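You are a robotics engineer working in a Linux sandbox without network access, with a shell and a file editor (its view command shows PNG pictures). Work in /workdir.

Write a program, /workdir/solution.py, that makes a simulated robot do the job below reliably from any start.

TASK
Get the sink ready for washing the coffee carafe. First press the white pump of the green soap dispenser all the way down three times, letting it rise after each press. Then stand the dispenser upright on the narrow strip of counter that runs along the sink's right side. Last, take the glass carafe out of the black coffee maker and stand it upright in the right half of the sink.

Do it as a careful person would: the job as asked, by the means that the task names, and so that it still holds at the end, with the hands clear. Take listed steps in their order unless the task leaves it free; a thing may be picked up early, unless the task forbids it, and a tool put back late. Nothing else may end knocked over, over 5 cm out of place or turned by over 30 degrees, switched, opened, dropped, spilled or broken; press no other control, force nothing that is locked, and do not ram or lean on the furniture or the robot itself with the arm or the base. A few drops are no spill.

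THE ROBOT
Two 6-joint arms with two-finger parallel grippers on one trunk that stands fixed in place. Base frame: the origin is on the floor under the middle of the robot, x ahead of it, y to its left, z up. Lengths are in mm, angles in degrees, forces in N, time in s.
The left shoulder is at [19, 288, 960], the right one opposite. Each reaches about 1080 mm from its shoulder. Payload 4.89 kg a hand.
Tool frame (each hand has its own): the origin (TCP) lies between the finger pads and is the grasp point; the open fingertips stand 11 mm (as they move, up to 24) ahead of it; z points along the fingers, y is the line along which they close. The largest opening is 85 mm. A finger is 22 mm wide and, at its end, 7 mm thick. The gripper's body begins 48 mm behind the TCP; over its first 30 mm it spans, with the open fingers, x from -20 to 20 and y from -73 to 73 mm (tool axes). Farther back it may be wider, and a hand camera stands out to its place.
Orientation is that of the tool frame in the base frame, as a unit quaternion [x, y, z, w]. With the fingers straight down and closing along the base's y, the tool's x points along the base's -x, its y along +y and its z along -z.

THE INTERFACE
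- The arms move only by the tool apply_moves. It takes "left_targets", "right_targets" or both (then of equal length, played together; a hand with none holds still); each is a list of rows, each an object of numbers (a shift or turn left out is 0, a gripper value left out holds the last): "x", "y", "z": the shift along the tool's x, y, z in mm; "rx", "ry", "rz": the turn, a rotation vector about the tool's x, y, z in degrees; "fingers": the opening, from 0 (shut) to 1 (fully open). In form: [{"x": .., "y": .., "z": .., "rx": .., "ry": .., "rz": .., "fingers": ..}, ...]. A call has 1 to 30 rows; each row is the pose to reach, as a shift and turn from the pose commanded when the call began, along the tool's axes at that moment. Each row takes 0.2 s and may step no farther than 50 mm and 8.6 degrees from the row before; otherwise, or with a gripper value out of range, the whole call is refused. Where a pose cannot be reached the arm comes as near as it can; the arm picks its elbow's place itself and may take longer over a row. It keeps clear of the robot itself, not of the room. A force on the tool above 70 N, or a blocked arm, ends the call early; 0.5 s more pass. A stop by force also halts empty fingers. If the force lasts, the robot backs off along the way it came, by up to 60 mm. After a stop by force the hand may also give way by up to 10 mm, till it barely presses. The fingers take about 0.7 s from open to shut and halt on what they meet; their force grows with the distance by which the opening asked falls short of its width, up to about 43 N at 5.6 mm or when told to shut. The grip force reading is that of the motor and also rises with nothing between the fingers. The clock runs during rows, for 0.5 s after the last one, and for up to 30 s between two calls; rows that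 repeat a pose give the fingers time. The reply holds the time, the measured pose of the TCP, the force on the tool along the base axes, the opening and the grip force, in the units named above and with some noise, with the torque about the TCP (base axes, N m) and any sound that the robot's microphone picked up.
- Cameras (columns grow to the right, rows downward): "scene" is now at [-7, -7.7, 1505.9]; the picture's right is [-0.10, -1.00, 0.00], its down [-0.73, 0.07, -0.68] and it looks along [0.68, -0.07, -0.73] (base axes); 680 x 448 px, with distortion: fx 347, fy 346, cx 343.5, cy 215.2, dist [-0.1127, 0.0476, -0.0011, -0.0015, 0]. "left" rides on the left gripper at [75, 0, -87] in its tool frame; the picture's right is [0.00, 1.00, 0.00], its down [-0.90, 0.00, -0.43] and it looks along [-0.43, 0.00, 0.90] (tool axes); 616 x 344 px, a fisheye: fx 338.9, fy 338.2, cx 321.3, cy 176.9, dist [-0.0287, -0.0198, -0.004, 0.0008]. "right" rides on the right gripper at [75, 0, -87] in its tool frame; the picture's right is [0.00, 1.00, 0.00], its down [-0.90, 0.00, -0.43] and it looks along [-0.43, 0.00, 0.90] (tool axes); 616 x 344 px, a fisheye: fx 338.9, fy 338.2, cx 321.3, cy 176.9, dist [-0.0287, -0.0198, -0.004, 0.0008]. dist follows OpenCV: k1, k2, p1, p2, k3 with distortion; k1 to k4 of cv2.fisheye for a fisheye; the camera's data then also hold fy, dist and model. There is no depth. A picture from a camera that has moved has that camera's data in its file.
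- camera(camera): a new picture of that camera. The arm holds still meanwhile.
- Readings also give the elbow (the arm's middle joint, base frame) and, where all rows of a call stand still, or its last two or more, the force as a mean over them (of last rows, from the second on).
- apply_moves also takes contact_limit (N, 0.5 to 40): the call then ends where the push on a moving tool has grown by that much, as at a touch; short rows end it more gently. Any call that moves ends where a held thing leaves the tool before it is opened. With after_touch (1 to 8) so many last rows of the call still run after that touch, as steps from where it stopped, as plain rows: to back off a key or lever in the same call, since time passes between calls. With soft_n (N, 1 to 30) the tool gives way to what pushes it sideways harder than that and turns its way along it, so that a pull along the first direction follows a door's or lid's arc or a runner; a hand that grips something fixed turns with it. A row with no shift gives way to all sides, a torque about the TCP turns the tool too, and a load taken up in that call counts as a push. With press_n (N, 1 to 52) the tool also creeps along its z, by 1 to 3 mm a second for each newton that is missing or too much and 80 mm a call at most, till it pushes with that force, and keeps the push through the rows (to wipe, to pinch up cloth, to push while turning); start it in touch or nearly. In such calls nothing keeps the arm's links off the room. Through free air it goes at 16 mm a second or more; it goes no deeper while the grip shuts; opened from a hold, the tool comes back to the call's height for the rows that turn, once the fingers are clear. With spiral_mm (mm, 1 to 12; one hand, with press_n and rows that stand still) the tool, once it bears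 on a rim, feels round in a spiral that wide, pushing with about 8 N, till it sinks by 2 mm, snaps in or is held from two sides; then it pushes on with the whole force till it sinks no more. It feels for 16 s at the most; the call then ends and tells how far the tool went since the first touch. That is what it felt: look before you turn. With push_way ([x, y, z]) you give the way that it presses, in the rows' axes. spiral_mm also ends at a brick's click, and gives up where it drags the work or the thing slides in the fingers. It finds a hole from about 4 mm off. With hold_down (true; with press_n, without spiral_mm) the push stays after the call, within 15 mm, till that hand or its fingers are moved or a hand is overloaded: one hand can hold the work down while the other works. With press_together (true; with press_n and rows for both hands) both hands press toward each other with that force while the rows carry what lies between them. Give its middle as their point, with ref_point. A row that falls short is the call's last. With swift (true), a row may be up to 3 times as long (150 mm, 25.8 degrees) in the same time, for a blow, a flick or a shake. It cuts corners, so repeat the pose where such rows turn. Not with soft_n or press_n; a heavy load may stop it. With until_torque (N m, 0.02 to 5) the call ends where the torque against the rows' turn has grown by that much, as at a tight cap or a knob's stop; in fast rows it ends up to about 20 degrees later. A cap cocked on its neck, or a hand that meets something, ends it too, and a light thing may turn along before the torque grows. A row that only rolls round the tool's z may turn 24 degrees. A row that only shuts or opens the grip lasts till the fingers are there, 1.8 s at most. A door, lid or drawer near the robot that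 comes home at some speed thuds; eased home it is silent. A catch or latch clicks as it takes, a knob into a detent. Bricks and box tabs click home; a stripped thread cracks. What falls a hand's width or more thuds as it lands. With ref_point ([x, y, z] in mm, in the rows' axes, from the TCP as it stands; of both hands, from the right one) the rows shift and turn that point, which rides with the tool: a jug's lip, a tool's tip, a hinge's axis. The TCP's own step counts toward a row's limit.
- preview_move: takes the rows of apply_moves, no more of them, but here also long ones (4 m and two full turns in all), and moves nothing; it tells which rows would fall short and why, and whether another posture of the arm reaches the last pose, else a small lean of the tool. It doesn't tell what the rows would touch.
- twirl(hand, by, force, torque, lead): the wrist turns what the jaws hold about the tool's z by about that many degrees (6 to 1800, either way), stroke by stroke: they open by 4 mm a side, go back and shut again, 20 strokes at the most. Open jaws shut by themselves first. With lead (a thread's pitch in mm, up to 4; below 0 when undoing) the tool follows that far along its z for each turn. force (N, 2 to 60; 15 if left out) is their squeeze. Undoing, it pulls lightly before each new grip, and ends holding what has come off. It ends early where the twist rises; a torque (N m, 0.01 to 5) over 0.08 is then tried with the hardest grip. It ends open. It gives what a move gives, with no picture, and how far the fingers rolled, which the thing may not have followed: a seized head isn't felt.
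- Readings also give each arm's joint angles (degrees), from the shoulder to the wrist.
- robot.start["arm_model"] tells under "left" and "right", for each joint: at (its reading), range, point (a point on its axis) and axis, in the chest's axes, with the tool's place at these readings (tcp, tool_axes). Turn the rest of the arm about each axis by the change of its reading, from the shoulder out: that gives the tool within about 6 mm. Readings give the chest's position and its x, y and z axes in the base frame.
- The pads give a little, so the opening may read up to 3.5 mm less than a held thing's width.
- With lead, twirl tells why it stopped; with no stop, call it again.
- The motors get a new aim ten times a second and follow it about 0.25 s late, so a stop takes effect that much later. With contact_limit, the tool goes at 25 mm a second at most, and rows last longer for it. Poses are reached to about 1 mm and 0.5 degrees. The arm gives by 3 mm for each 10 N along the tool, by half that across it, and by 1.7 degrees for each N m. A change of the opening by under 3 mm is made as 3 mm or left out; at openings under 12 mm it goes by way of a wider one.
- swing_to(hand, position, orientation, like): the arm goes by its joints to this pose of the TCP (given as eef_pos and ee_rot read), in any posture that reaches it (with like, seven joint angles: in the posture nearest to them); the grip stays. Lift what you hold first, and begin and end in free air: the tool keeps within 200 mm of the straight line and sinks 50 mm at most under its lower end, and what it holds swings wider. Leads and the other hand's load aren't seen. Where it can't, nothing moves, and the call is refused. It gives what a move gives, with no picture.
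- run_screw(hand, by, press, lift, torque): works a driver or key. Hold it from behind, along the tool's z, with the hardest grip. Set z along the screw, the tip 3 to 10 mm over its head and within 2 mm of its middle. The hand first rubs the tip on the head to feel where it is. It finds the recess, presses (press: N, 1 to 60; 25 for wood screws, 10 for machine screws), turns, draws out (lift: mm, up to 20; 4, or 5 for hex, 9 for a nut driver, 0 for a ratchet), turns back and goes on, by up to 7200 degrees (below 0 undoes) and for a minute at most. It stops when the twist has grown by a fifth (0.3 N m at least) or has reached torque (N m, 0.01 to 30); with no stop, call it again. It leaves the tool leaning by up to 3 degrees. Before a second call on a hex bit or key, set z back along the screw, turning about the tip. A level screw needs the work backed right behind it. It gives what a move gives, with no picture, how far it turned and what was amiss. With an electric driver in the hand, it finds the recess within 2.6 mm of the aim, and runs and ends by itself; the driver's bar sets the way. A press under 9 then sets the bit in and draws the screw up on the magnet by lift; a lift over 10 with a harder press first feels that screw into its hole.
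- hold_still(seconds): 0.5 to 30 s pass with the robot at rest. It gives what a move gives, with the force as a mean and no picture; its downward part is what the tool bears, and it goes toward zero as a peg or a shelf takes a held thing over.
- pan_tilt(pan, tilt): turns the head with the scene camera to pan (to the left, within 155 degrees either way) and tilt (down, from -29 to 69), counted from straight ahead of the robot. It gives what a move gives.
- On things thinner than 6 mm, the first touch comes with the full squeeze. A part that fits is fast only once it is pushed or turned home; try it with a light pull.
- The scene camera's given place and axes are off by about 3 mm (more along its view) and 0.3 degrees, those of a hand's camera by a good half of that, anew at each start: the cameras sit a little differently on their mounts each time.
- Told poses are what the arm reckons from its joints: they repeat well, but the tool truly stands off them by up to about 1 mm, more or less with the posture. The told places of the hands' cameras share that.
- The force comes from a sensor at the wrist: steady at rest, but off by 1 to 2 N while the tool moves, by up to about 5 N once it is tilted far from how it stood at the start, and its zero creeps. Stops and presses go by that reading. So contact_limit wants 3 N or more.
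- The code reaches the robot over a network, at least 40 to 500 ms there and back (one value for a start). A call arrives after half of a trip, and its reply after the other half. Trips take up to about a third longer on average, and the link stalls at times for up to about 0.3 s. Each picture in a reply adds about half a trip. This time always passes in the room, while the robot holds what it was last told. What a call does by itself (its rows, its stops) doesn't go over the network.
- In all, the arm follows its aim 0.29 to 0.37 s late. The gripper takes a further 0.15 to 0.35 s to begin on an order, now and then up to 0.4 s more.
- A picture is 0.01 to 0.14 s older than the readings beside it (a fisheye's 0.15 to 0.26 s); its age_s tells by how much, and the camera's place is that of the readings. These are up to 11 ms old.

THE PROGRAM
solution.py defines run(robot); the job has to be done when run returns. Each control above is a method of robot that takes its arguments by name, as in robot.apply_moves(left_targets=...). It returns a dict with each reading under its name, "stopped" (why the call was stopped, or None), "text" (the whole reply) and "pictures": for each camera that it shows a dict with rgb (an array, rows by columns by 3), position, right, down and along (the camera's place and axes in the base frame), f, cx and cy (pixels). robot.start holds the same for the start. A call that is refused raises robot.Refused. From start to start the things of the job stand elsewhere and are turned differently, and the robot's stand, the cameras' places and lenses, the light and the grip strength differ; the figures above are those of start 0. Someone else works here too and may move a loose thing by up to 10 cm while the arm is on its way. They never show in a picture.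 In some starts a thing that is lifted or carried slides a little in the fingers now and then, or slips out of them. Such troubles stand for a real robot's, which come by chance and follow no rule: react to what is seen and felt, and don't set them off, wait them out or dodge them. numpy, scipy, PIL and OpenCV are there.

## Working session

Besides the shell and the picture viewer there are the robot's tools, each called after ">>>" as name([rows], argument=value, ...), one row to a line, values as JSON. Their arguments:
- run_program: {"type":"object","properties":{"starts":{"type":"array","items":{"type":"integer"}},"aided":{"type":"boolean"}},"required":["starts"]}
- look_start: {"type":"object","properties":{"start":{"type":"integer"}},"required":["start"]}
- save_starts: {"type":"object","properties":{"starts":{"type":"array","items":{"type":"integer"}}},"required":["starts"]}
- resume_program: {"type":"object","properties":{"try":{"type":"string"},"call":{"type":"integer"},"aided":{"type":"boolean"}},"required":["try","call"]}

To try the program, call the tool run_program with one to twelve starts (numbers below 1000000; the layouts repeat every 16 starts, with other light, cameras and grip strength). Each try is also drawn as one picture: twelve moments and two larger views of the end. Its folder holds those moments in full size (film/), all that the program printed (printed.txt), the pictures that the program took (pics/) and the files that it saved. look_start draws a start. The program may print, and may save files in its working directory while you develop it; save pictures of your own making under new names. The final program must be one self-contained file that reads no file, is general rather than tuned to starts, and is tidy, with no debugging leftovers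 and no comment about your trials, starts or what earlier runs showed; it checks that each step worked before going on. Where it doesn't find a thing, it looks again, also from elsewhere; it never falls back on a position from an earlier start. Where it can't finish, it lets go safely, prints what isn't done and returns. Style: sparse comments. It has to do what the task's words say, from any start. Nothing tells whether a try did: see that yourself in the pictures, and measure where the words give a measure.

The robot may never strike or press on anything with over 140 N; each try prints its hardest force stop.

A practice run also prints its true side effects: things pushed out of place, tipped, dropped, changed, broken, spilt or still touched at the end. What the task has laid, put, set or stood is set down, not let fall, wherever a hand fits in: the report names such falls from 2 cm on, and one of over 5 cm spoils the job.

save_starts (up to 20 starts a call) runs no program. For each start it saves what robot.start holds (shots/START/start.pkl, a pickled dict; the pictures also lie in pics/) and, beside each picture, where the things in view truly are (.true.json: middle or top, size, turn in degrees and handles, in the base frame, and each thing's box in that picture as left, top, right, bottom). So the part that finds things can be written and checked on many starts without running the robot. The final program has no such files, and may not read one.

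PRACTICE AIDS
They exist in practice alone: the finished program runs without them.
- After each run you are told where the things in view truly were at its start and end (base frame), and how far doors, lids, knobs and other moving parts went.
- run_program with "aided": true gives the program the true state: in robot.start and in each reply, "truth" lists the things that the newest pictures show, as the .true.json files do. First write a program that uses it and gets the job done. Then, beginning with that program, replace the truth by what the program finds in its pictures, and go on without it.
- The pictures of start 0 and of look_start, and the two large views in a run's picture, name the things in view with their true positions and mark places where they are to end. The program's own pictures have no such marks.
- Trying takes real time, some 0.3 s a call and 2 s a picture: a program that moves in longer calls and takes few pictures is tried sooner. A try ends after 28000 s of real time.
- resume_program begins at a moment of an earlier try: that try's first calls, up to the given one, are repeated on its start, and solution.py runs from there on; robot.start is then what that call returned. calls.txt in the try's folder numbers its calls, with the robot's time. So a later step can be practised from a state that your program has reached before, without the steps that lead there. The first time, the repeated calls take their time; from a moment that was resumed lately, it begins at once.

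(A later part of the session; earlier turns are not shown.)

```bash
cd /workdir/dev; ls; cat build.sh; wc -l p*.py
```

```text
base.py
brief.py
build.sh
cal.py
cover.py
dbg.py
dev.py
ex1.py
ex2.py
inject.sh
lay.py
lay2.py
move0.py
moved.py
p1_geom.py
p2_plan.py
p3_see.py
p3_see.v3
p4_aided.py
p4_job.py
p4_job.v1
p4_job.v2
p4_job.v3
p4_job.v4
p5_debug.py
p6_inject.py
plantest.py
probe1.py
probe2.py
probe3.py
probe4.py
probe5.py
sheet.py
show.sh
t1.py
t10.py
t11.py
t12.py
t13.py
t14.py
t15.py
t16.py
t17.py
t18.py
t19.py
t2.py
t20.py
t21.py
t22.py
t23.py
t24.py
t25.py
t3.py
t4.py
t5.py
t6.py
t7.py
t8.py
t9.py
util.py
#!/bin/sh
cd /workdir/dev
cat p1_geom.py p2_plan.py p3_see.py p4_job.py $1 > ../solution.py
python -c "exec(open('../solution.py').read())"
  101 p1_geom.py
  264 p2_plan.py
  336 p3_see.py
  230 p4_aided.py
  537 p4_job.py
   85 p5_debug.py
   51 p6_inject.py
   26 plantest.py
    7 probe1.py
   46 probe2.py
   14 probe3.py
    6 probe4.py
   16 probe5.py
 1719 total
```

```bash
cd /workdir/dev; cat p1_geom.py p2_plan.py
```

```text
"""Pump the soap three times, stand the dispenser beside the sink, stand the carafe in the sink.

Lengths are in mm and angles in degrees. A pose is a 4x4 matrix in the base frame.
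"""
import contextlib
import itertools

import cv2
import numpy as np
from scipy.spatial.transform import Rotation

UP = np.array([0.0, 0.0, 1.0])


# ---------------------------------------------------------------- poses

def pose(at=(0, 0, 0), turn=(0, 0, 0)):
    """Poses from places and rotation vectors."""
    at, turn = np.broadcast_arrays(np.asarray(at, float), np.asarray(turn, float))
    T = np.zeros(at.shape[:-1] + (4, 4))
    axes = Rotation.from_rotvec(np.radians(turn).reshape(-1, 3)).as_matrix()
    T[..., :3, :3] = axes.reshape(at.shape[:-1] + (3, 3))
    T[..., :3, 3] = at
    T[..., 3, 3] = 1
    return T


def vec(x, y, z):
    return np.stack(np.broadcast_arrays(x, y, z), -1).astype(float)


def upright(x, y, z, yaw=0.0):
    return pose(vec(x, y, z), vec(0, 0, yaw))


def leaning(azimuth, lean, roll=0.0):
    """Fingers leaning from straight down toward the azimuth; at roll 0 the camera trails."""
    return (pose(turn=vec(0, 0, azimuth)) @ pose(turn=vec(0, 180 - np.asarray(lean), 0))
            @ pose(turn=vec(0, 0, roll)))


def place(T):
    return T[..., :3, 3]


def yaw_of(T):
    return np.degrees(np.arctan2(T[..., 1, 0], T[..., 0, 0]))


def tilt_of(T):
    return np.degrees(np.arccos(np.clip(T[..., 2, 2], -1, 1)))


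def turn_of(T):
    turn = Rotation.from_matrix(T[..., :3, :3].reshape(-1, 3, 3)).as_rotvec(degrees=True)
    return turn.reshape(T.shape[:-2] + (3,))


def inverse(T):
    return np.linalg.inv(T)


def carry(T, points):
    return np.asarray(points, float) @ np.swapaxes(T[..., :3, :3], -1, -2) + T[..., None, :3, 3]


def raised(T, height):
    return pose(vec(0, 0, height)) @ T


def backed(T, distance):
    return T @ pose(vec(0, 0, -np.asarray(distance)))


def between(A, B, fractions):
    D = inverse(A) @ B
    f = np.asarray(fractions, float)[:, None]
    return A[..., None, :, :] @ pose(place(D)[..., None, :] * f, turn_of(D)[..., None, :] * f)


def norm(v):
    return np.sqrt(np.einsum("...i,...i", v, v))


def dot(a, b):
    return np.einsum("...i,...i", a, b)


def apart(A, B):
    D = inverse(A) @ B
    return norm(place(D)), norm(turn_of(D))


def grid(*ranges):
    return np.array(list(itertools.product(*ranges)), float).T


def ring(rx, ry, z, n=24):
    a = np.linspace(0, 2 * np.pi, n, endpoint=False)
    return vec(rx * np.cos(a), ry * np.sin(a), z)


# ---------------------------------------------------------------- arm and room models

SIDE = {"left": 1.0, "right": -1.0}
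JOINT_RANGE = np.array([[-110, 100], [-60, 105], [6, 150], [-20, 215], [22, 158], [-170, 170]])
HAND_CAMERA = pose((75, 0, -87), (0, -25.4, 0))

# Kitchen frame: origin under the middle of the strip, x toward the wall, y to the left.
COUNTER, SINK_FLOOR, HOT_PLATE = 910.0, 760.0, 942.0
BASIN_MIDDLE, BASIN_HALF = np.array([58.0, 379.0]), np.array([193.0, 289.0])
KEEP_OUT = [
    ((350, -3000, 0), (900, 3000, 2500)),      # wall
    ((25, -3000, 1355), (400, -90, 2500)),     # wall cupboards
    ((20, 680, 1320), (400, 3000, 2500)),
    ((208, -148, 900), (400, -72, 1210)),      # things along the back
    ((250, -80, 900), (400, 160, 1170)),
    ((270, 360, 900), (400, 700, 1175)),
    ((-130, 545, 700), (20, 700, 1035)),       # cutlery holder and dishes
    ((-190, 690, 900), (400, 1200, 1050)),
    ((90, 690, 900), (400, 1200, 1280)),
]
SPOUT = [((300, 400, 1070), (172, 343, 1092), 22), ((168, 341, 1066), (168, 341, 1090), 22)]


def balls(points, radius):
    points = np.asarray(points, float).reshape(-1, 3)
    return np.column_stack([points, np.full(len(points), float(radius))])


def moved_balls(T, solid):
    return np.column_stack([carry(T, solid[:, :3]), solid[:, 3]])


DISPENSER_BALLS = np.vstack([balls(grid((-16, 16), [0], (24, 50, 80)).T, 25),
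                             balls([0, 0, 120], 17), balls(vec([0, 16, 30], 0, 156), 13)])
CARAFE_BALLS = np.vstack([balls(ring(33, 33, 18, 8), 18), balls(ring(34, 34, 42, 8), 24),
                          balls(ring(30, 30, 93, 7), 18), balls(vec(89, 0, [35, 65, 97]), 9)])


def fingertip(opening):
    return 24.0 - 13.0 * (opening / 85.0) ** 2.2


def hand_balls(opening):
    y, tip = opening / 2, fingertip(opening)
    finger = np.array([[0, y + 1, tip - 11, 11], [0, y + 5, tip - 30, 12], [0, y + 12, tip - 50, 19],
                       [0, y / 2 + 33, -62, 19], [0, 52, -80, 19], [0, 17, -68, 22]])
    return np.vstack([finger, finger * [1, -1, 1, 1],
                      balls(vec(0, 0, np.arange(-120, -280, -30)), 41),
                      balls(vec(-40, 0, [-90, -108]), 20), balls([81, 0, -99], 26), balls([56, 0, -115], 12)])


def solve_arm(hand, T):
    """Joint angles for tool poses, how far each lies inside its range, and balls round the links."""
    mirror = np.array([1, SIDE[hand], 1])
    foot = np.array([60.0, 420.0, 960.0])
    x, z = T[..., :3, 0] * mirror, T[..., :3, 2] * mirror
    wrist = place(T) * mirror - 242 * z - foot
    span = np.maximum(np.hypot(wrist[..., 0], wrist[..., 1]), 140)
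    swing = np.arctan2(wrist[..., 1], wrist[..., 0]) + np.arcsin(134 / span)
    out, side = vec(np.cos(swing), np.sin(swing), 0), vec(-np.sin(swing), np.cos(swing), 0)
    link = np.cross(z, side)
    sine = norm(link) + 1e-9
    link = link / sine[..., None]
    knuckle = wrist - 100 * link
    r, h = dot(knuckle, out), knuckle[..., 2]
    cosine = (r * r + h * h - 425 ** 2 - 392 ** 2) / (2 * 425 * 392)
    bend = np.arccos(np.clip(cosine, -1, 1))
    lift = np.arctan2(r, h) - np.arctan2(392 * np.sin(bend), 425 + 392 * np.cos(bend))
    pitch = np.arctan2(-link[..., 2], dot(link, out))
    q = np.degrees(np.stack([-swing, lift, bend, lift + bend - pitch, np.arctan2(sine, -dot(z, side)),
                             np.arctan2(dot(np.cross(link, x), z), -dot(link, x))], -1))
    slack = np.minimum(q - JOINT_RANGE[:, 0], JOINT_RANGE[:, 1] - q).min(-1)
    slack = slack - 200 * np.maximum(cosine - 1, 0)
    elbow = 425 * (np.sin(lift)[..., None] * out + np.cos(lift)[..., None] * UP)
    forearm_end = knuckle + 127 * side
    limbs = [(knuckle - 20 * link, wrist - 35 * link, 3, 43), (knuckle + 40 * side, forearm_end + 20 * side, 4, 43),
             (elbow - 7 * side, forearm_end, 8, 60), (elbow - 150 * side, elbow - 15 * side, 3, 64),
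             (-138 * side, elbow - 138 * side, 6, 62)]
    centres = [a + (b - a) * f for a, b, n, _ in limbs for f in np.linspace(0, 1, n)]
    radii = np.array([radius for _, _, n, radius in limbs for _ in range(n)], float)
    return q, slack, (np.stack(centres, -2) + foot) * mirror, radii


def winding(hand, A, B):
    """How far the tool has to turn from A to B, given that the wrist can't roll past its stop."""
    rolls = [solve_arm(hand, T)[0][..., 5] for T in (A, B)]
    return np.maximum(apart(A, B)[1], np.abs(rolls[1] - rolls[0]))


def arm_balls(hand, T, opening):
    _, _, centres, radii = solve_arm(hand, T)
    return np.vstack([moved_balls(T, hand_balls(opening)), np.column_stack([centres, radii])])


def corner_gap(*gaps):
    outside = np.sqrt(sum(np.maximum(g, 0) ** 2 for g in gaps))
    return outside + np.minimum(np.maximum.reduce(gaps), 0)


def box_gap(P, low, high):
    return corner_gap(*(np.maximum(low[i] - P[..., i], P[..., i] - high[i]) for i in range(3)))


def rod_gap(P, a, b, radius):
    a, d = np.asarray(a, P.dtype), np.subtract(b, a).astype(P.dtype)
    f = np.clip((P - a) @ d / (d @ d), 0, 1)
    return norm(P - a - f[..., None] * d) - radius


def basin_gap(P):
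    """Level distance of kitchen points from the basin's walls, positive inside."""
    d = np.abs(P[..., :2] - BASIN_MIDDLE.astype(P.dtype)) - (BASIN_HALF - 55).astype(P.dtype)
    return 55 - corner_gap(d[..., 0], d[..., 1]) - 0.14 * np.clip(COUNTER - P[..., 2], 0, 150)


def kitchen_gap(P):
    x, y, z = P[..., 0], P[..., 1], P[..., 2]
    beside = np.minimum(corner_gap(-187 - x, -84 - y), 38 - x)
    gap = corner_gap(np.maximum(beside, basin_gap(P)), z - COUNTER - 3)
    gap = np.minimum(gap, z - SINK_FLOOR)
    for low, high in KEEP_OUT:
        gap = np.minimum(gap, box_gap(P, low, high))
    for rod in SPOUT:
        gap = np.minimum(gap, rod_gap(P, *rod))
    return gap


def machine_gap(P):
    """The coffee maker's frame lies under the hot plate's middle, x to its front."""
    x, y, z = P[..., 0], P[..., 1], P[..., 2]
    plan = corner_gap(np.maximum(x - 15, -80 - x), np.abs(y) - 13) - 62
    gap = corner_gap(plan, np.maximum(np.minimum(z - 32, 160 - z), z - 262))
    return np.minimum(gap, box_gap(P, (-142, -75, 0), (-62, 75, 250)))


class Room:
    """What an arm has to keep clear of."""

    def __init__(self):
        self.kitchen = None
        self.machine = None
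        self.things = {}

    def gap(self, P, ignore=()):
        P = P.astype(np.float32)
        gap = rod_gap(P, (-40, 0, 700), (-40, 0, 1540), 95)
        for frame, distance in ((self.kitchen, kitchen_gap), (self.machine, machine_gap)):
            if frame is not None:
                gap = np.minimum(gap, distance(carry(inverse(frame), P).astype(np.float32)))
        for name, solid in self.things.items():
            if name not in ignore:
                centres = solid[:, :3].astype(np.float32)
                squares = dot(P, P)[..., None] - 2 * P @ centres.T + dot(centres, centres)
                gap = np.minimum(gap, (np.sqrt(np.abs(squares)) - solid[:, 3].astype(np.float32)).min(-1))
        return gap

    def landing(self, T):
        """Where a thing would stand after falling from this pose."""
        P = place(T) - np.arange(0, place(T)[2], 2.0)[:, None] * UP
        return pose(P[(self.gap(P, self.things) < 0).argmax()], (0, 0, yaw_of(T)))

    def clearance(self, hand, T, opening, load=None, ignore=()):
        """For tool poses: the arm's least gap to the room, and the joints' slack."""
        _, slack, centres, radii = solve_arm(hand, T)
        own = hand_balls(opening) if load is None else np.vstack([hand_balls(opening), load])
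        gap = np.full(slack.shape, -100.0)
        live = slack > -25
        P = np.concatenate([carry(T[live], own[:, :3]), centres[live]], -2)
        gap[live] = (self.gap(P, (hand, *ignore)) - np.r_[own[:, 3], radii]).min(-1, initial=500)
        return gap, slack

    def merit(self, hand, poses, opening, load=None, ignore=(), enough=30):
        """Above zero where all of the poses can be taken; higher is roomier."""
        worst = np.inf
        for T in poses:
            gap, slack = self.clearance(hand, T, opening, load, ignore)
            worst = np.minimum(worst, np.minimum(np.minimum(gap, 1.5 * slack), enough))
        return worst

    def route(self, hand, start, goal, opening, load=None, ignore=()):
        """Tool poses from start to goal round the room's things, or None. A load that is upright
        at both ends stays so."""
        rng = np.random.default_rng(0)
        straight = between(start, goal, [0.25, 0.5, 0.75])
        ends = self.clearance(hand, np.array([start, goal]), opening, load, ignore)[0]
        least = np.minimum([ends[0] - 1, 0, 0, ends[1] - 1], 0)

        def paths(offsets):
            vias = pose(turn=vec(0, 0, offsets[..., 3])) @ straight
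            vias[..., :3, 3] = place(straight) + offsets[..., :3]
            first, last = (np.broadcast_to(T, (len(vias), 1, 4, 4)) for T in (start, goal))
            return np.concatenate([first, vias, last], 1)

        def rate(corners, samples):
            T = between(corners[:, :-1], corners[:, 1:], np.linspace(0, 1, samples + 1)[1:])
            gap, slack = self.clearance(hand, T, opening, load, ignore)
            roll = solve_arm(hand, np.concatenate([corners[:, :1], T.reshape(len(T), -1, 4, 4)], 1))[0][..., 5]
            wraps = np.abs(np.diff(roll, axis=1)).max(1) > 120
            distance, angle = apart(corners[:, :-1], corners[:, 1:])
            tight = np.maximum(45 - gap, 0) ** 2 / 4 + 60 * np.maximum(6 - gap, 0) + 3 * np.maximum(8 - slack, 0) ** 2
            leg = np.hypot(distance, 3 * angle)
            cost = (tight.mean(-1) * (leg + 30)).sum(1) / 60 + leg.sum(1) + 1e5 * wraps
            free = (gap.min(-1) > least).all(1) & (slack.min((1, 2)) > -4) & ~wraps
            return cost, free, free & (tight.max((1, 2)) < 25)

        turns = np.outer([0, 360, -360], [0.25, 0.5, 0.75])[..., None] * [0, 0, 0, 1]
        cost, _, roomy = rate(paths(turns), 16)
        if roomy[0]:
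            return [goal]
        best = turns[cost.argmin()]
        spread = np.array([70, 70, 70, 25.0])
        for _ in range(3):
            for scale in (1.5, 1.0, 0.7, 0.5, 0.35, 0.25, 0.15, 0.1):
                noise = rng.normal(size=(60, 3, 4)) * (rng.random((60, 3, 1)) < 0.6)
                noise += rng.normal(size=(60, 1, 4)) * (rng.random((60, 1, 4)) < 0.4)
                offsets = np.concatenate([best[None], best + noise * spread * scale])
                best = offsets[rate(paths(offsets), 8)[0].argmin()]
            if rate(paths(best[None]), 24)[1][0]:
                return list(paths(best[None])[0, 1:])
            spread = spread * [1.3, 1.3, 1.3, 2.5]
        return None


# ---------------------------------------------------------------- grips

PUMP_TOP, PUMP_TRAVEL = 165.0, 13.0
COLLAR_WIDTH, HANDLE_HEIGHT = 30.0, 72.0
HEAD_OUTLINE = np.array([(-10, 8), (-7.5, 11), (4, 11), (22, 7.5), (38, 5)])


def collar_grips():
    """Tool poses in the dispenser's frame, their lean, and the gap they leave to pump and shoulder."""
    azimuth, lean, roll, back = grid(range(0, 360, 10), range(0, 61, 5), (0, 180), (0, 5))
    keep = (lean >= 40) | (back == 0)
    azimuth, lean, roll, back = azimuth[keep], lean[keep], roll[keep], back[keep]
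    tip = fingertip(COLLAR_WIDTH)
    behind = back + 11 * np.maximum(1 - lean / 30, 0)
    corner = vec(-behind * np.cos(np.radians(azimuth)), -behind * np.sin(np.radians(azimuth)), 116)
    G = pose(corner) @ leaning(azimuth, lean) @ pose((-11, 0, -tip)) @ pose(turn=vec(0, 0, roll))
    x = np.linspace(-10, 38, 15)
    y = np.interp(x, *HEAD_OUTLINE.T)
    head = np.vstack([vec(x, s * y, z) for s in (1, -1) for z in (154, 160, 165)] + [[37, 0, 148]])
    P = np.abs(carry(inverse(G), head)) * [1, 1, 0] + carry(inverse(G), head) * UP
    side = COLLAR_WIDTH / 2 - P[..., 1]
    pads = corner_gap(P[..., 0] - 11, side, P[..., 2] - tip)
    links = corner_gap(P[..., 0] - 19, side, P[..., 2] - tip + 38)
    palm = corner_gap(P[..., 0] - 20, P[..., 2] + 46)
    fit = np.minimum(np.minimum(pads, links), palm).min(-1) - 0.2 * back
    return G[fit > -1], lean[fit > -1], fit[fit > -1]


def handle_grips():
    """Tool poses in the carafe's frame (x toward the handle) and their lean."""
    azimuth, lean, roll = grid((180,), range(25, 61, 5), (0, 180))
    return pose((89, 0, HANDLE_HEIGHT)) @ leaning(azimuth, lean, roll) @ pose((0, 0, -5)), lean


def pump_touches():
    """Tool poses, seen from the point that the shut fingers' lowest edge touches, and their lean."""
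    azimuth, lean, roll = grid(range(0, 360, 15), range(0, 56, 5), (0, 180))
    edge = np.where(lean > 0, 11.0, 0.0)
    return leaning(azimuth, lean) @ pose(vec(-edge, 0, -fingertip(0))) @ pose(turn=vec(0, 0, roll)), lean
```

```bash
cd /workdir/dev; cat p3_see.py
```

```text
# ---------------------------------------------------------------- seeing

LIGHT, GREEN = 0, 1


class View:
    """A picture with its camera, its lightness and greenness, and what the robot hides in it."""

    def __init__(self, picture, shift=0.0):
        self.picture = picture
        self.position = np.asarray(picture["position"], float) + shift
        self.axes = np.array([picture[k] for k in ("right", "down", "along")], float)
        rgb = cv2.GaussianBlur(picture["rgb"].astype(np.float32), (0, 0), 0.6)
        r, g, b = np.moveaxis(rgb, -1, 0)
        self.layers = [np.log(rgb.mean(-1) + 15), 3 * (g - (r + b) / 2) / (r + g + b + 30)]
        self.hidden = np.zeros(rgb.shape[:2], np.uint8)
        self.slopes = {}

    def project(self, P):
        x, y, z = np.moveaxis((P - self.position) @ self.axes.T, -1, 0)
        k = self.picture["dist"]
        if self.picture["model"] == "fisheye":
            r = np.hypot(x, y) + 1e-9
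            t = np.arctan2(r, z)
            s = t * t
            gain = t * (1 + s * (k[0] + s * (k[1] + s * (k[2] + s * k[3])))) / r
            x, y, ahead = x * gain, y * gain, t < 1.2
        else:
            x, y = x / np.maximum(z, 1), y / np.maximum(z, 1)
            s = x * x + y * y
            gain = 1 + s * (k[0] + s * (k[1] + s * k[4]))
            x, y = (x * gain + 2 * k[2] * x * y + k[3] * (s + 2 * x * x),
                    y * gain + 2 * k[3] * x * y + k[2] * (s + 2 * y * y))
            ahead = (z > 1) & (s < 2.6)
        pixels = np.stack([self.picture["f"] * x + self.picture["cx"],
                           self.picture["fy"] * y + self.picture["cy"]], -1)
        return np.where(ahead[..., None], pixels, -1e3)

    def hide_hull(self, P):
        pixels = self.project(P)
        pixels = pixels[pixels[:, 0] > -1e3]
        if len(pixels) > 2:
            cv2.fillConvexPoly(self.hidden, cv2.convexHull(pixels.astype(np.int32)), 1)

    def hide_fingers(self, tool, opening):
        y, tip = opening / 2 - 1, fingertip(opening)
        for x, ys, zs in ((12, (y, y + 10), (tip - 38, tip + 1)), (12, (y, y + 16), (tip - 38, tip - 18)),
                          (20, (y, y + 34), (-60, tip - 36))):
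            for side in (1, -1):
                self.hide_hull(carry(tool, grid((-x, x), ys, zs).T * [1, side, 1]))

    def hide_balls(self, solid):
        across = ring(1, 1, 0, 10) @ self.axes
        for ball in solid:
            self.hide_hull(ball[:3] + ball[3] * across)

    def read(self, image, pixels):
        flat = pixels.reshape(-1, 2).astype(np.float32)
        rows = np.resize(flat, (-(-len(flat) // 512), 512, 2))
        values = cv2.remap(image, rows, None, cv2.INTER_LINEAR)
        return values.reshape(-1, *image.shape[2:])[:len(flat)].reshape(pixels.shape[:-1] + image.shape[2:])

    def shows(self, pixels):
        free = (1 - self.hidden).astype(np.float32)
        free[:2], free[-2:], free[:, :2], free[:, -2:] = 0, 0, 0, 0
        return self.read(free, pixels) > 0.9

    def step(self, pixels, normals, layer, blur):
        """How much the given layers rise across an edge with these normals."""
        if blur not in self.slopes:
            smooth = [cv2.GaussianBlur(image, (0, 0), blur) for image in self.layers]
            slopes = np.dstack([cv2.Sobel(image, -1, dx, 1 - dx) for image in smooth for dx in (1, 0)])
            self.slopes[blur] = slopes * np.float32(np.hypot(blur, 1.2) * 2.5 / 8)
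        slope = self.read(self.slopes[blur], pixels)
        slope = np.where((layer == LIGHT)[..., None], slope[..., :2], slope[..., 2:])
        rise = dot(slope, normals)
        return rise * rise ** 2 / (dot(slope, slope) + 1e-6)

    def edges(self, P, along):
        """Pixels of edge points, and normals toward the edges' left."""
        pixels = self.project(P)
        d = self.project(P + along) - pixels
        return pixels, d[..., ::-1] * [1, -1] / (norm(d)[..., None] + 1e-9)


class Lines:
    """Straight edges, each lighter on its left."""

    def __init__(self, lines, spacing):
        ends = np.array(lines, float)
        counts = (norm(ends[:, 1] - ends[:, 0]) / spacing).astype(int)
        self.points = np.vstack([np.linspace(a, b, n) for (a, b), n in zip(ends, counts)])
        along = np.repeat(ends[:, 1] - ends[:, 0], counts, 0)
        self.along = along / norm(along)[:, None]

    def outline(self, T, view):
        return self.points, self.along, np.full(len(self.points), LIGHT)


class Shape:
    """Convex parts as (corners, layer, sign of the part against its ground, parts that cover its rim)."""

    def __init__(self, spacing, lowest=-1.0, **parts):
        self.spacing, self.lowest, self.parts = spacing, lowest, parts

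    def outline(self, T, view):
        pixels = {name: view.project(carry(T, part[0])).astype(np.float32) for name, part in self.parts.items()}
        hulls = {name: cv2.convexHull(p, returnPoints=False)[:, 0] for name, p in pixels.items()}
        found = [(np.zeros((0, 3)), np.zeros((0, 3)), np.zeros(0, int))]
        for name, (corners, layer, sign, covers) in self.parts.items():
            if not sign or len(hulls[name]) < 3:
                continue
            loop = corners[np.r_[hulls[name], hulls[name][0]]]
            sides = np.diff(loop, axis=0)
            marks = np.r_[0, np.cumsum(norm(sides))]
            at = np.arange(self.spacing / 2, marks[-1], self.spacing)
            i = np.searchsorted(marks, at) - 1
            along = sides[i] / norm(sides[i])[:, None]
            P = loop[i] + along * (at - marks[i])[:, None]
            keep, seen = P[:, 2] > self.lowest, view.project(carry(T, P))
            for other in covers:
                hull = pixels[other][hulls[other]]
                keep &= np.array([cv2.pointPolygonTest(hull, tuple(p), True) < -2 for p in seen])
            found.append((P[keep], -sign * along[keep], np.full(keep.sum(), layer)))
        return tuple(np.concatenate(column) for column in zip(*found))


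def lathe(*profile):
    return np.vstack([ring(*level) for level in profile])


def slab(outline, *heights):
    x, y = np.transpose(outline)
    return np.vstack([vec(x, side * y, z) for side in (1, -1) for z in heights])


KITCHEN_EDGES = [((-188, -70, 874), (-188, 800, 874)), ((30, -83, 882), (-180, -83, 882)),
                 ((41, -1000, 874), (41, -110, 874)), ((210, 95, 912), (-90, 95, 912)),
                 ((-134, 150, 912), (-134, 520, 912)), ((253, 150, 913), (253, 580, 913)),
                 ((-170, 400, 120), (-170, -70, 120)), ((-150, -76, 80), (50, -76, 80)),
                 ((63, -130, 135), (63, -680, 135))]
KITCHEN = Lines(KITCHEN_EDGES, 20)

PAD_STRIP = np.array([((11.8, 43.6, 6), (11.8, 43.6, -26)), ((11.8, 44, -27.2), (11.8, 48.2, -27.2)),
                      ((11.8, 48.7, -26), (11.8, 48.7, -5))])
OPEN_FINGERS = Lines(np.vstack([PAD_STRIP, PAD_STRIP[:, ::-1] * [1, -1, 1]]), 1)

HEAD = slab(HEAD_OUTLINE, PUMP_TOP, PUMP_TOP - 10.5)
PUMP = Shape(2, head=(HEAD, LIGHT, 1, ()))
DISPENSER = Shape(
    3, 62,
    head=(HEAD, LIGHT, 1, ("stem", "collar")),
    stem=(lathe((4, 4, 156), (7, 7, 132)), LIGHT, 0, ()),
    collar=(lathe((16, 16, 117), (16, 16, 130.5), (13, 13, 132.5)), LIGHT, 1, ("head", "stem")),
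    body=(lathe((36, 23, 0), (40, 25, 10), (40, 25, 65), (38, 24, 80), (28, 19, 92), (10, 10, 112)),
          GREEN, 1, ("head", "stem", "collar")))

GLASS = lathe((44, 44, 0), (52, 52, 14), (56.5, 56.5, 28), (57.5, 57.5, 38), (53.5, 53.5, 56), (44, 44, 94))
BAND = lathe((47.5, 47.5, 93.5), (47.5, 47.5, 111))
CARAFE = Shape(
    4,
    bar=(lathe((3, 6.5, 30), (3, 6.5, 92)) + [90, 0, 0], LIGHT, -1, ("bridge",)),
    bridge=(np.vstack([ring(6.5, 4, 0, 12)[:, [2, 0, 1]] + [x, 0, z] for x, z in ((46, 106), (80, 103), (90, 92))]),
            LIGHT, -1, ("bar", "band")),
    band=(BAND, LIGHT, -1, ("bar", "bridge")),
    glass=(GLASS, LIGHT, 1, ("bar", "bridge", "band")))
# The hand's camera sees a held carafe from below, where the glass hides the band.
HELD_CARAFE = Shape(4, **dict(CARAFE.parts, band=(BAND, LIGHT, 0, ())))

MACHINE_PLAN = np.array([(72, 20), (54, 52), (20, 71), (-90, 71), (-131, 62), (-139, 20)])
MACHINE = Shape(
    10,
    top=(slab(MACHINE_PLAN, 252, 240), LIGHT, -1, ("basket", "column")),
    basket=(lathe((63, 63, 164), (64, 64, 220)), LIGHT, -1, ("top", "column", "band")),
    column=(slab([(-62, 71), *MACHINE_PLAN[3:]], 10, 220), LIGHT, -1, ("top", "basket", "base", "glass", "band")),
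    base=(slab([(80, 20), (62, 50), *MACHINE_PLAN[2:]], 2, 23), LIGHT, -1, ("column", "glass")),
    band=(BAND + [0, 0, 32], LIGHT, 0, ()),
    glass=(GLASS + [0, 0, 32], LIGHT, 1, ("band", "basket")))


def likeness(view, outline, poses, blur):
    """How well the picture's edges bear out an outline at each of the poses."""
    P, along, layer = outline
    if not len(P):
        return np.zeros(len(poses))
    pixels, normals = view.edges(carry(poses, P), along @ np.swapaxes(poses[:, :3, :3], 1, 2))
    seen = view.shows(pixels)
    rise = np.tanh(view.step(pixels, normals, layer, blur) / 0.3)
    return (rise * seen).sum(1) / np.maximum(seen.sum(1), 0.6 * len(P))


def matches(view, outline, T, reach):
    """For the outline's points in view: the nearest edge's offset in pixels, and its strength."""
    P, along, layer = outline
    pixels, normals = view.edges(carry(T, P), along @ T[:3, :3].T)
    seen = view.shows(pixels) if len(P) else np.zeros(0, bool)
    if not seen.any():
        return P[seen], normals[seen], np.zeros(0), np.zeros(0)
    P, pixels, normals, layer = P[seen], pixels[seen], normals[seen], layer[seen]
    offsets = np.arange(-reach, reach + 0.1, 0.25)
    rise = view.step(pixels[:, None] + normals[:, None] * offsets[:, None], normals[:, None], layer[:, None], 0.7)
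    peak = np.zeros(rise.shape, bool)
    peak[:, 1:-1] = (rise[:, 1:-1] >= rise[:, :-2]) & (rise[:, 1:-1] > rise[:, 2:])
    rise = np.where(peak, np.maximum(rise, 0), 0)
    best = (np.sqrt(rise) * np.exp(-0.5 * (offsets / reach) ** 2)).argmax(1)
    return P, normals, offsets[best], np.tanh((rise[np.arange(len(P)), best] / 0.16) ** 2)


STANDING = (30, 30, 0, 0, 0, 20)


def refine(model, views, T, loose=STANDING, reaches=(8, 5, 4, 3, 2.5, 2.5), pivot=(0, 0, 0)):
    """Fits a pose to the edges; loose tells how far it may shift and turn about the pivot,
    in its own axes. Gives the pose and the share of the outline that was found."""
    loose, change = np.array(loose, float), np.zeros(6)
    free = np.flatnonzero(loose)
    centre = pose(pivot)

    def moved(c):
        return T @ centre @ pose(c[..., :3], c[..., 3:]) @ inverse(centre)

    for reach in reaches:
        now, nudged = moved(change), moved(change + 0.1 * np.eye(6)[free])
        slopes, offsets, strengths = [], [], []
        for view in views:
            P, normals, offset, strength = matches(view, model.outline(now, view), now, reach)
            shift = view.project(carry(nudged, P)) - view.project(carry(now, P))
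            slopes.append(dot(shift, normals).T / 0.1)
            offsets.append(offset)
            strengths.append(strength)
        J, offset, strength = np.vstack(slopes), np.concatenate(offsets), np.concatenate(strengths)
        if len(offset) < 12:
            return T, 0.0
        prior, step = 4 / loose[free] ** 2, np.zeros(len(free))
        for _ in range(5):
            weight = strength / (1 + ((offset - J @ step) / (0.4 * reach)) ** 2)
            step = np.linalg.solve(J.T * weight @ J + np.diag(prior), J.T * weight @ offset - prior * change[free])
        change[free] += step
    return moved(change), float(np.mean(strength * (np.abs(offset - J @ step) < 1.5)))


def search(model, views, groups, blur, apart_by=(25, 25), loose=STANDING):
    """The best fit from groups of trial poses; the poses of a group look much alike."""
    poses = np.concatenate(groups)
    scores = np.concatenate([sum(likeness(view, model.outline(group[len(group) // 2], view), group, blur)
                                 for view in views) for group in groups])
    fits = []
    for _ in range(8):
        first = poses[scores.argmax()]
        fits.append(refine(model, views, first, loose, reaches=(3 * blur, 2 * blur, 4, 3, 2.5)))
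        near = norm(place(poses) - place(first)) < apart_by[0]
        alike = np.einsum("nij,ij->n", poses[:, :3, :3], first[:3, :3]) > 1 + 2 * np.cos(np.radians(apart_by[1]))
        scores[near & alike] = -np.inf
    return refine(model, views, max(fits, key=lambda fit: fit[1])[0], loose, reaches=(3, 2.5, 2.5))


def find_kitchen(views):
    """Tries the places and headings from which a robot might face the sink."""
    x, y, heading = grid(range(-950, -299, 25), range(-900, 501, 25), range(-70, 111, 4))
    poses = inverse(upright(x, y, 0, heading))
    outline = Lines(KITCHEN_EDGES, 70).outline(None, None)
    scores = np.concatenate([sum(likeness(view, outline, part, 7) for view in views)
                             for part in np.array_split(poses, 20)])
    return search(KITCHEN, views, [poses[np.argsort(-scores)[:600]]], 5, (50, 6), (60, 60, 0, 0, 0, 6))


def find_machine(views, kitchen):
    x, y = grid(range(110, 301, 15), range(-800, -149, 15))
    return search(MACHINE, views, [kitchen @ upright(x, y, COUNTER, yaw) for yaw in range(75, 290, 15)], 3)


def find_standing(model, view, places, spacing):
    """Finds an upright thing at one of the places, then the turn that explains most of its edges."""
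    fits = [(None, 0.0)]
    cells = np.round(places / 160)
    for cell in np.unique(cells, axis=0):
        near = places[(cells == cell).all(1)]
        blur = int(np.clip(0.5 * spacing * view.picture["f"] / norm(near.mean(0) + 90 * UP - view.position), 2, 8))
        fits.append(search(model, [view], [pose(near, (0, 0, yaw)) for yaw in range(0, 360, 20)], blur))
    T, quality = max(fits, key=lambda fit: fit[1])
    if not quality:
        return None, 0.0
    turned = T @ upright(0, 0, 0, np.arange(0, 360, 3))
    found = [(matches(view, model.outline(U, view), U, 3)[3] - 0.25).sum() for U in turned]
    return refine(model, [view], turned[np.argmax(found)], reaches=(5, 4, 3, 2.5, 2.5))


def standing_places(kitchen, spacing):
    """Places on the sink's floor and on the counters."""
    x, y = grid(range(-170, 330, spacing), range(-700, 650, spacing))
    P = np.vstack([vec(x, y, SINK_FLOOR), vec(x, y, COUNTER)])
    borne = (kitchen_gap(P) < 0.5) & (kitchen_gap(P + 20 * UP) > 10)
    return carry(kitchen, P[borne])


def find_dispenser(view, kitchen):
    places = standing_places(kitchen, 4)
    pixels = view.project(places[:, None] + ring(18, 18, 82, 8))
    green = (view.read(view.layers[GREEN], pixels) > 0.3).mean(1)
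    return find_standing(DISPENSER, view, places[green > max(0.2, 0.35 * green.max())], 5)


def find_carafe(view, places, spacing):
    """Keeps the places where something light stands under something dark, and tries those."""
    toward = view.position - places
    toward[:, 2] = 0
    front = places + 47 * toward / norm(toward)[:, None]
    side = np.cross(UP, toward) / norm(toward)[:, None]
    across = front[:, None] + side[:, None] * np.array([-22, -11, 0, 11, 22])[:, None]
    glass, band = (view.project(across + z * UP) for z in (76, 102))
    contrast = view.read(view.layers[LIGHT], glass) - view.read(view.layers[LIGHT], band)
    contrast = np.median(contrast * view.shows(glass) * view.shows(band), axis=1)
    best = np.argsort(-contrast)[:300]
    return find_standing(CARAFE, view, places[best[contrast[best] > 0.25]], spacing)


def find_again(model, view, T):
    x, y = grid(range(-33, 34, 3), range(-33, 34, 3))
    return search(model, [view], [T @ upright(x, y, 0, yaw) for yaw in (-5, 0, 5)], 5, (6, 90), (10, 10, 0, 0, 0, 3))


def pump_is_down(view, T):
    scores = likeness(view, PUMP.outline(T, view), raised(T, -np.arange(PUMP_TRAVEL + 1)), 1.5)
    return scores[4:].max() > max(scores[:3].max() + 0.12, 0.45)


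def tipped(pinch, angle, shift=(0, 0, 0)):
    """A thing's change of pose when it tips away from its handle, about the pinched point."""
    return pose(np.add(pinch, shift), vec(0, -np.asarray(angle), 0)) @ pose(-np.asarray(pinch))


def find_held_carafe(view, T, pinch):
    x, z = grid((-6, 0, 6, 12), range(-18, 13, 6))
    groups = [T @ tipped(pinch, angle, vec(x, 0, z)) for angle in range(-8, 81, 4)]
    return search(HELD_CARAFE, [view], groups, 4, (10, 6), (12, 3, 12, 2, 10, 2))
```

```bash
cd /workdir/dev; sed -n 1,290p p4_job.py
```

```text
# ---------------------------------------------------------------- moving

ROW = ("x", "y", "z", "rx", "ry", "rz")
OPEN = 85.0


class Trouble(Exception):
    pass


class OutOfReach(Trouble):
    pass


def eased(corners, step):
    """Poses along the corners, at most a step apart, that start and end gently."""
    corners = np.array(corners)
    distance, angle = apart(corners[:-1], corners[1:])
    marks = np.r_[0, np.cumsum(np.maximum(distance, 6 * angle) + 1e-6)]
    done, stride, poses = 0.0, 0.0, []
    while done < marks[-1]:
        stride = min(stride + 8, step, max(np.sqrt(16 * (marks[-1] - done)) - 4, 2))
        done = min(done + stride, marks[-1])
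        leg = min(np.searchsorted(marks, done), len(marks) - 1) - 1
        share = (done - marks[leg]) / (marks[leg + 1] - marks[leg])
        poses.append(between(corners[leg], corners[leg + 1], [share])[0])
    return np.array(poses + 2 * poses[-1:])


class Arm:
    def __init__(self, robot, hand, room):
        self.robot, self.hand, self.room = robot, hand, room
        self.note(robot.start)
        # The open fingers' place in the picture tells how the camera sits on its mount.
        view = View(robot.start["pictures"][hand])
        fit, quality = refine(OPEN_FINGERS, [view], self.tool, (3, 3, 3, 0, 0, 0), (12, 12, 8, 5, 3, 2.5))
        self.mount_error = -place(inverse(self.tool) @ fit) * (quality > 0.75)

    def note(self, reply):
        self.stopped = reply.get("stopped")
        turn = Rotation.from_quat(reply[self.hand + "_ee_rot"]).as_rotvec(degrees=True)
        self.tool = pose(reply[self.hand + "_eef_pos"], turn)
        self.opening = reply[self.hand + "_opening"]
        self.push_up = reply[self.hand + "_force"][2]
        self.room.things[self.hand] = arm_balls(self.hand, self.tool, self.opening)

    def send(self, poses, opening=None, **options):
        D = inverse(self.tool) @ poses
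        rows = [dict(zip(ROW, map(float, row))) for row in np.column_stack([place(D), turn_of(D)])]
        if opening is not None:
            rows = [dict(row, fingers=opening / OPEN) for row in rows]
        self.note(self.robot.apply_moves(**{self.hand + "_targets": rows}, **options))
        return not self.stopped

    def follow(self, corners, step=40.0, opening=None, **options):
        poses = eased([self.tool, *corners], step)
        for part in np.array_split(poses, -(-len(poses) // 26)):
            if not self.send(part, opening, **options):
                return False
            distance, angle = apart(self.tool, part[-1])
            if distance > 9 or angle > 1.8:
                return False
        return True

    def travel(self, goal, opening):
        corners = self.room.route(self.hand, self.tool, goal, max(opening, self.opening))
        return corners is not None and self.follow(corners, opening=opening)

    def grip(self, opening):
        self.send(np.array([self.tool] * 3), opening)

    def at_height(self, z):
        return raised(self.tool, z - place(self.tool)[2])

    def wait(self, seconds):
        self.note(self.robot.hold_still(seconds=seconds))

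    def view(self, picture=None):
        picture = picture or self.robot.camera(camera=self.hand)["pictures"][self.hand]
        view = View(picture, self.tool[:3, :3] @ self.mount_error)
        view.hide_fingers(self.tool, self.opening)
        return view

    def winding(self, poses):
        return winding(self.hand, self.tool, poses)

    def go_to_best(self, poses, cost, opening, enough):
        merit = self.room.merit(self.hand, [poses], opening, enough=enough)
        cost = cost + 0.01 * apart(self.tool, poses)[0] + 0.05 * self.winding(poses)
        score = np.where(merit > 5, merit - cost, -np.inf)
        return any(score[k] > -np.inf and self.travel(poses[k], opening) for k in np.argsort(-score)[:4])

    def aim_camera(self, target, pitch, distance, azimuths, used):
        """Turns the hand's camera on the target, away from the places already used."""
        azimuth, more, farther = grid(azimuths, (-10, 0, 10, 20, 30), (0, 0.2, 0.45))
        cameras = backed(pose(target) @ leaning(azimuth, pitch + more), distance * (1 + farther))
        cost = 0.4 * np.abs(more) + 40 * farther
        for camera in used:
            cost += 60 * np.exp(-(norm(place(cameras) - camera) / 120) ** 2)
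        return self.go_to_best(cameras @ inverse(HAND_CAMERA), cost, OPEN, 50)

    def tuck_in(self):
        x, y, z, azimuth = grid(range(50, 401, 50), range(300, 701, 80), (1100, 1175, 1250), (0, 30, 60))
        side = SIDE[self.hand]
        poses = pose(vec(x, side * y, z)) @ leaning(side * azimuth, 0)
        if not self.go_to_best(poses, 0.2 * norm(vec(x, y, z) - [200, 560, 1175]), OPEN, 100):
            raise Trouble("the %s arm can't be put out of the way" % self.hand)


# ---------------------------------------------------------------- the two things

class Thing:
    """pose is where it was last seen or left; sure, whether it has stayed there since a look."""

    def __init__(self, room):
        self.room, self.pose, self.sure = room, None, False

    def settle(self, T, sure):
        self.pose, self.sure = T, sure
        self.room.things[self.name] = moved_balls(T, self.solid)

    def in_kitchen(self):
        return place(inverse(self.room.kitchen) @ self.pose)

    def load(self, grip):
        """Its balls in the tool's frame, with room for slipping in the fingers."""
        foot = self.solid[self.solid[:, 2] < 45]
        slipped = [moved_balls(tipped(place(grip), angle, -slide * UP), foot) for angle, slide in self.slips]
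        return moved_balls(inverse(grip), np.vstack([self.solid, *slipped]))

    def righting(self, arm, grip):
        """Shifts of the hand that would roll it upright on its foot, if it has tipped in the fingers."""
        return None

    def outlook(self, target):
        return 20, 340, range(-90, 91, 15)

    def way_out(self):
        return [raised(self.pose, 20), raised(self.pose, self.way_in[-1])]


class Dispenser(Thing):
    name, shape, solid = "dispenser", DISPENSER, DISPENSER_BALLS
    opening, widths, approach, way_in, faintest = 64.0, (27.0, 36.0), 70.0, (55,), 0.15
    slips = [(0, 25)]
    haunts = [(50, 260, SINK_FLOOR), (50, 450, SINK_FLOOR), (50, 0, COUNTER)]

    def find(self, view):
        return find_dispenser(view, self.room.kitchen)

    def grips(self):
        G, lean, fit = collar_grips()
        return G, 0.15 * lean - 4 * np.minimum(fit, 3.5)

    def goals(self):
        x, yaw = grid((60, 80, 100), range(0, 360, 10))
        return self.room.kitchen @ upright(x, -3, COUNTER, yaw), -0.1 * x

    def leave(self, tool):
        return backed(tool, self.approach)

    def arrived(self):
        x, y, z = self.in_kitchen()
        return abs(x) < 140 and abs(y + 3) < 25 and abs(z - COUNTER) < 5


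class Carafe(Thing):
    name, shape, solid = "carafe", CARAFE, CARAFE_BALLS
    opening, widths, approach, way_in, faintest = 45.0, (9.0, 18.0), 60.0, (205, 160, 120), 0.45
    slips = [(25, 8), (55, 8)]
    haunts = [(50, 260, SINK_FLOOR), (50, 0, COUNTER), (150, -350, COUNTER)]

    def find(self, view):
        x, y = grid(range(-30, 31, 4), range(-30, 31, 4))
        fit = find_carafe(view, carry(self.room.machine, vec(x, y, HOT_PLATE - COUNTER)), 4)
        if fit[1] > 0.55:
            return fit
        return find_carafe(view, standing_places(self.room.kitchen, 7), 7)

    def in_machine(self, at):
        return norm(at - carry(self.room.machine, [[0, 0, HOT_PLATE - COUNTER]])[0]) < 50

    def outlook(self, target):
        if self.in_machine(target):
            return 60, 320, yaw_of(self.room.machine) + np.arange(120, 271, 15)
        return 30, 380, range(-90, 91, 15)

    def grips(self):
        H, lean = handle_grips()
        return H, 0.2 * lean

    def righting(self, arm, grip):
        planned = arm.tool @ inverse(grip)
        T, quality = find_held_carafe(arm.view(), planned, place(grip))
        if quality < 0.4:
            return None
        angles = np.linspace(max(-turn_of(inverse(planned) @ T)[1], 0), 0, 40)
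        pinch = place(inverse(T) @ arm.tool)
        height = pinch[2] - carry(tipped(pinch, angles), GLASS)[..., 2].min(1)
        # A little more than rolling takes, so that the edge drags rather than jams.
        back = 1.15 * np.cumsum(height) * np.radians(angles[-2])
        return np.outer(back, planned[:3, 0]) + np.outer(height - height[0], UP)

    def goals(self):
        x, y, yaw = grid(range(0, 131, 20), (205, 224, 243), range(0, 360, 10))
        return self.room.kitchen @ upright(x, y, SINK_FLOOR, yaw), 0.03 * np.hypot(x - 60, 3 * (y - 224))

    def way_out(self):
        if not self.in_machine(place(self.pose)):
            return super().way_out()
        handle = yaw_of(inverse(self.room.machine) @ self.pose)
        way = np.radians(yaw_of(self.room.machine) + np.clip(handle, -65, 65))
        return [pose(vec(out * np.cos(way), out * np.sin(way), up)) @ self.pose
                for out, up in ((0, 10), (135, 10), (155, 70))]

    def leave(self, tool):
        in_sink = (place(tool)[..., 2] < COUNTER)[..., None, None]
        return np.where(in_sink, raised(tool, 110), backed(tool, self.approach))

    def arrived(self):
        x, y, z = self.in_kitchen()
        return abs(x - 60) < 105 and abs(y - 224) < 45 and abs(z - SINK_FLOOR) < 5


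# ---------------------------------------------------------------- the job

PRESSES, FULL_PRESS, HOVER = 3, 20.0, 15.0
EMPTY, BORNE, STROKE = 4.0, 2.3, 45.0


def cramp(merit):
    """A cost that grows ever faster as the room round the arm shrinks."""
    return (30 - merit) ** 2 / 40


def sameness(grips, tried):
    """A cost for grips much like those that were tried in vain."""
    return sum(8 * (apart(grips, T)[1] < 15) for T in tried)


class Job:
    def __init__(self, robot):
        self.robot, self.room = robot, Room()
        self.arm, self.idle = Arm(robot, "left", self.room), Arm(robot, "right", self.room)
        self.dispenser, self.carafe = Dispenser(self.room), Carafe(self.room)
        self.hand_views = [arm.view(robot.start["pictures"][arm.hand]) for arm in (self.arm, self.idle)]
        self.scene_views = [self.scene(robot.start["pictures"]["scene"])]
        self.held, self.hanging, self.presses = None, 0.0, 0

    def scene(self, picture=None):
        view = View(picture or self.robot.camera(camera="scene")["pictures"]["scene"])
        for hand in SIDE:
            view.hide_balls(self.room.things[hand])
        return view

    def look_round(self, find, enough, what):
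        for pan in (0, 40, -40, None):
            T, quality = find(self.hand_views + self.scene_views)
            if quality > enough:
                return T
            if pan is not None:
                self.robot.pan_tilt(pan=pan, tilt=42)
                self.scene_views.append(self.scene())
        raise Trouble("the %s wasn't found" % what)

    def survey(self):
        room = self.room
        room.kitchen = self.look_round(find_kitchen, 0.42, "sink")
        machine, quality = find_machine(self.hand_views + self.scene_views, room.kitchen)
        room.machine = machine if quality > 0.5 else None
        self.idle.tuck_in()
        self.scene_views.append(self.scene())
        room.machine = self.look_round(lambda views: find_machine(views, room.kitchen), 0.5, "coffee maker")
        self.carafe.settle(raised(room.machine, HOT_PLATE - COUNTER), False)
        self.glimpse(self.dispenser, self.scene_views[-1])

    def glimpse(self, thing, view):
        T, quality = thing.find(view)
        if quality > 0.65:
            thing.settle(T, False)
        return quality > 0.65

    def refit_room(self, view):
        room = self.room
        self.hand_views.append(view)
        room.kitchen = refine(KITCHEN, self.hand_views[:5], room.kitchen, (8, 8, 0, 0, 0, 0.5),
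                              (4, 3, 2.5), pivot=(0, 200, COUNTER))[0]
```

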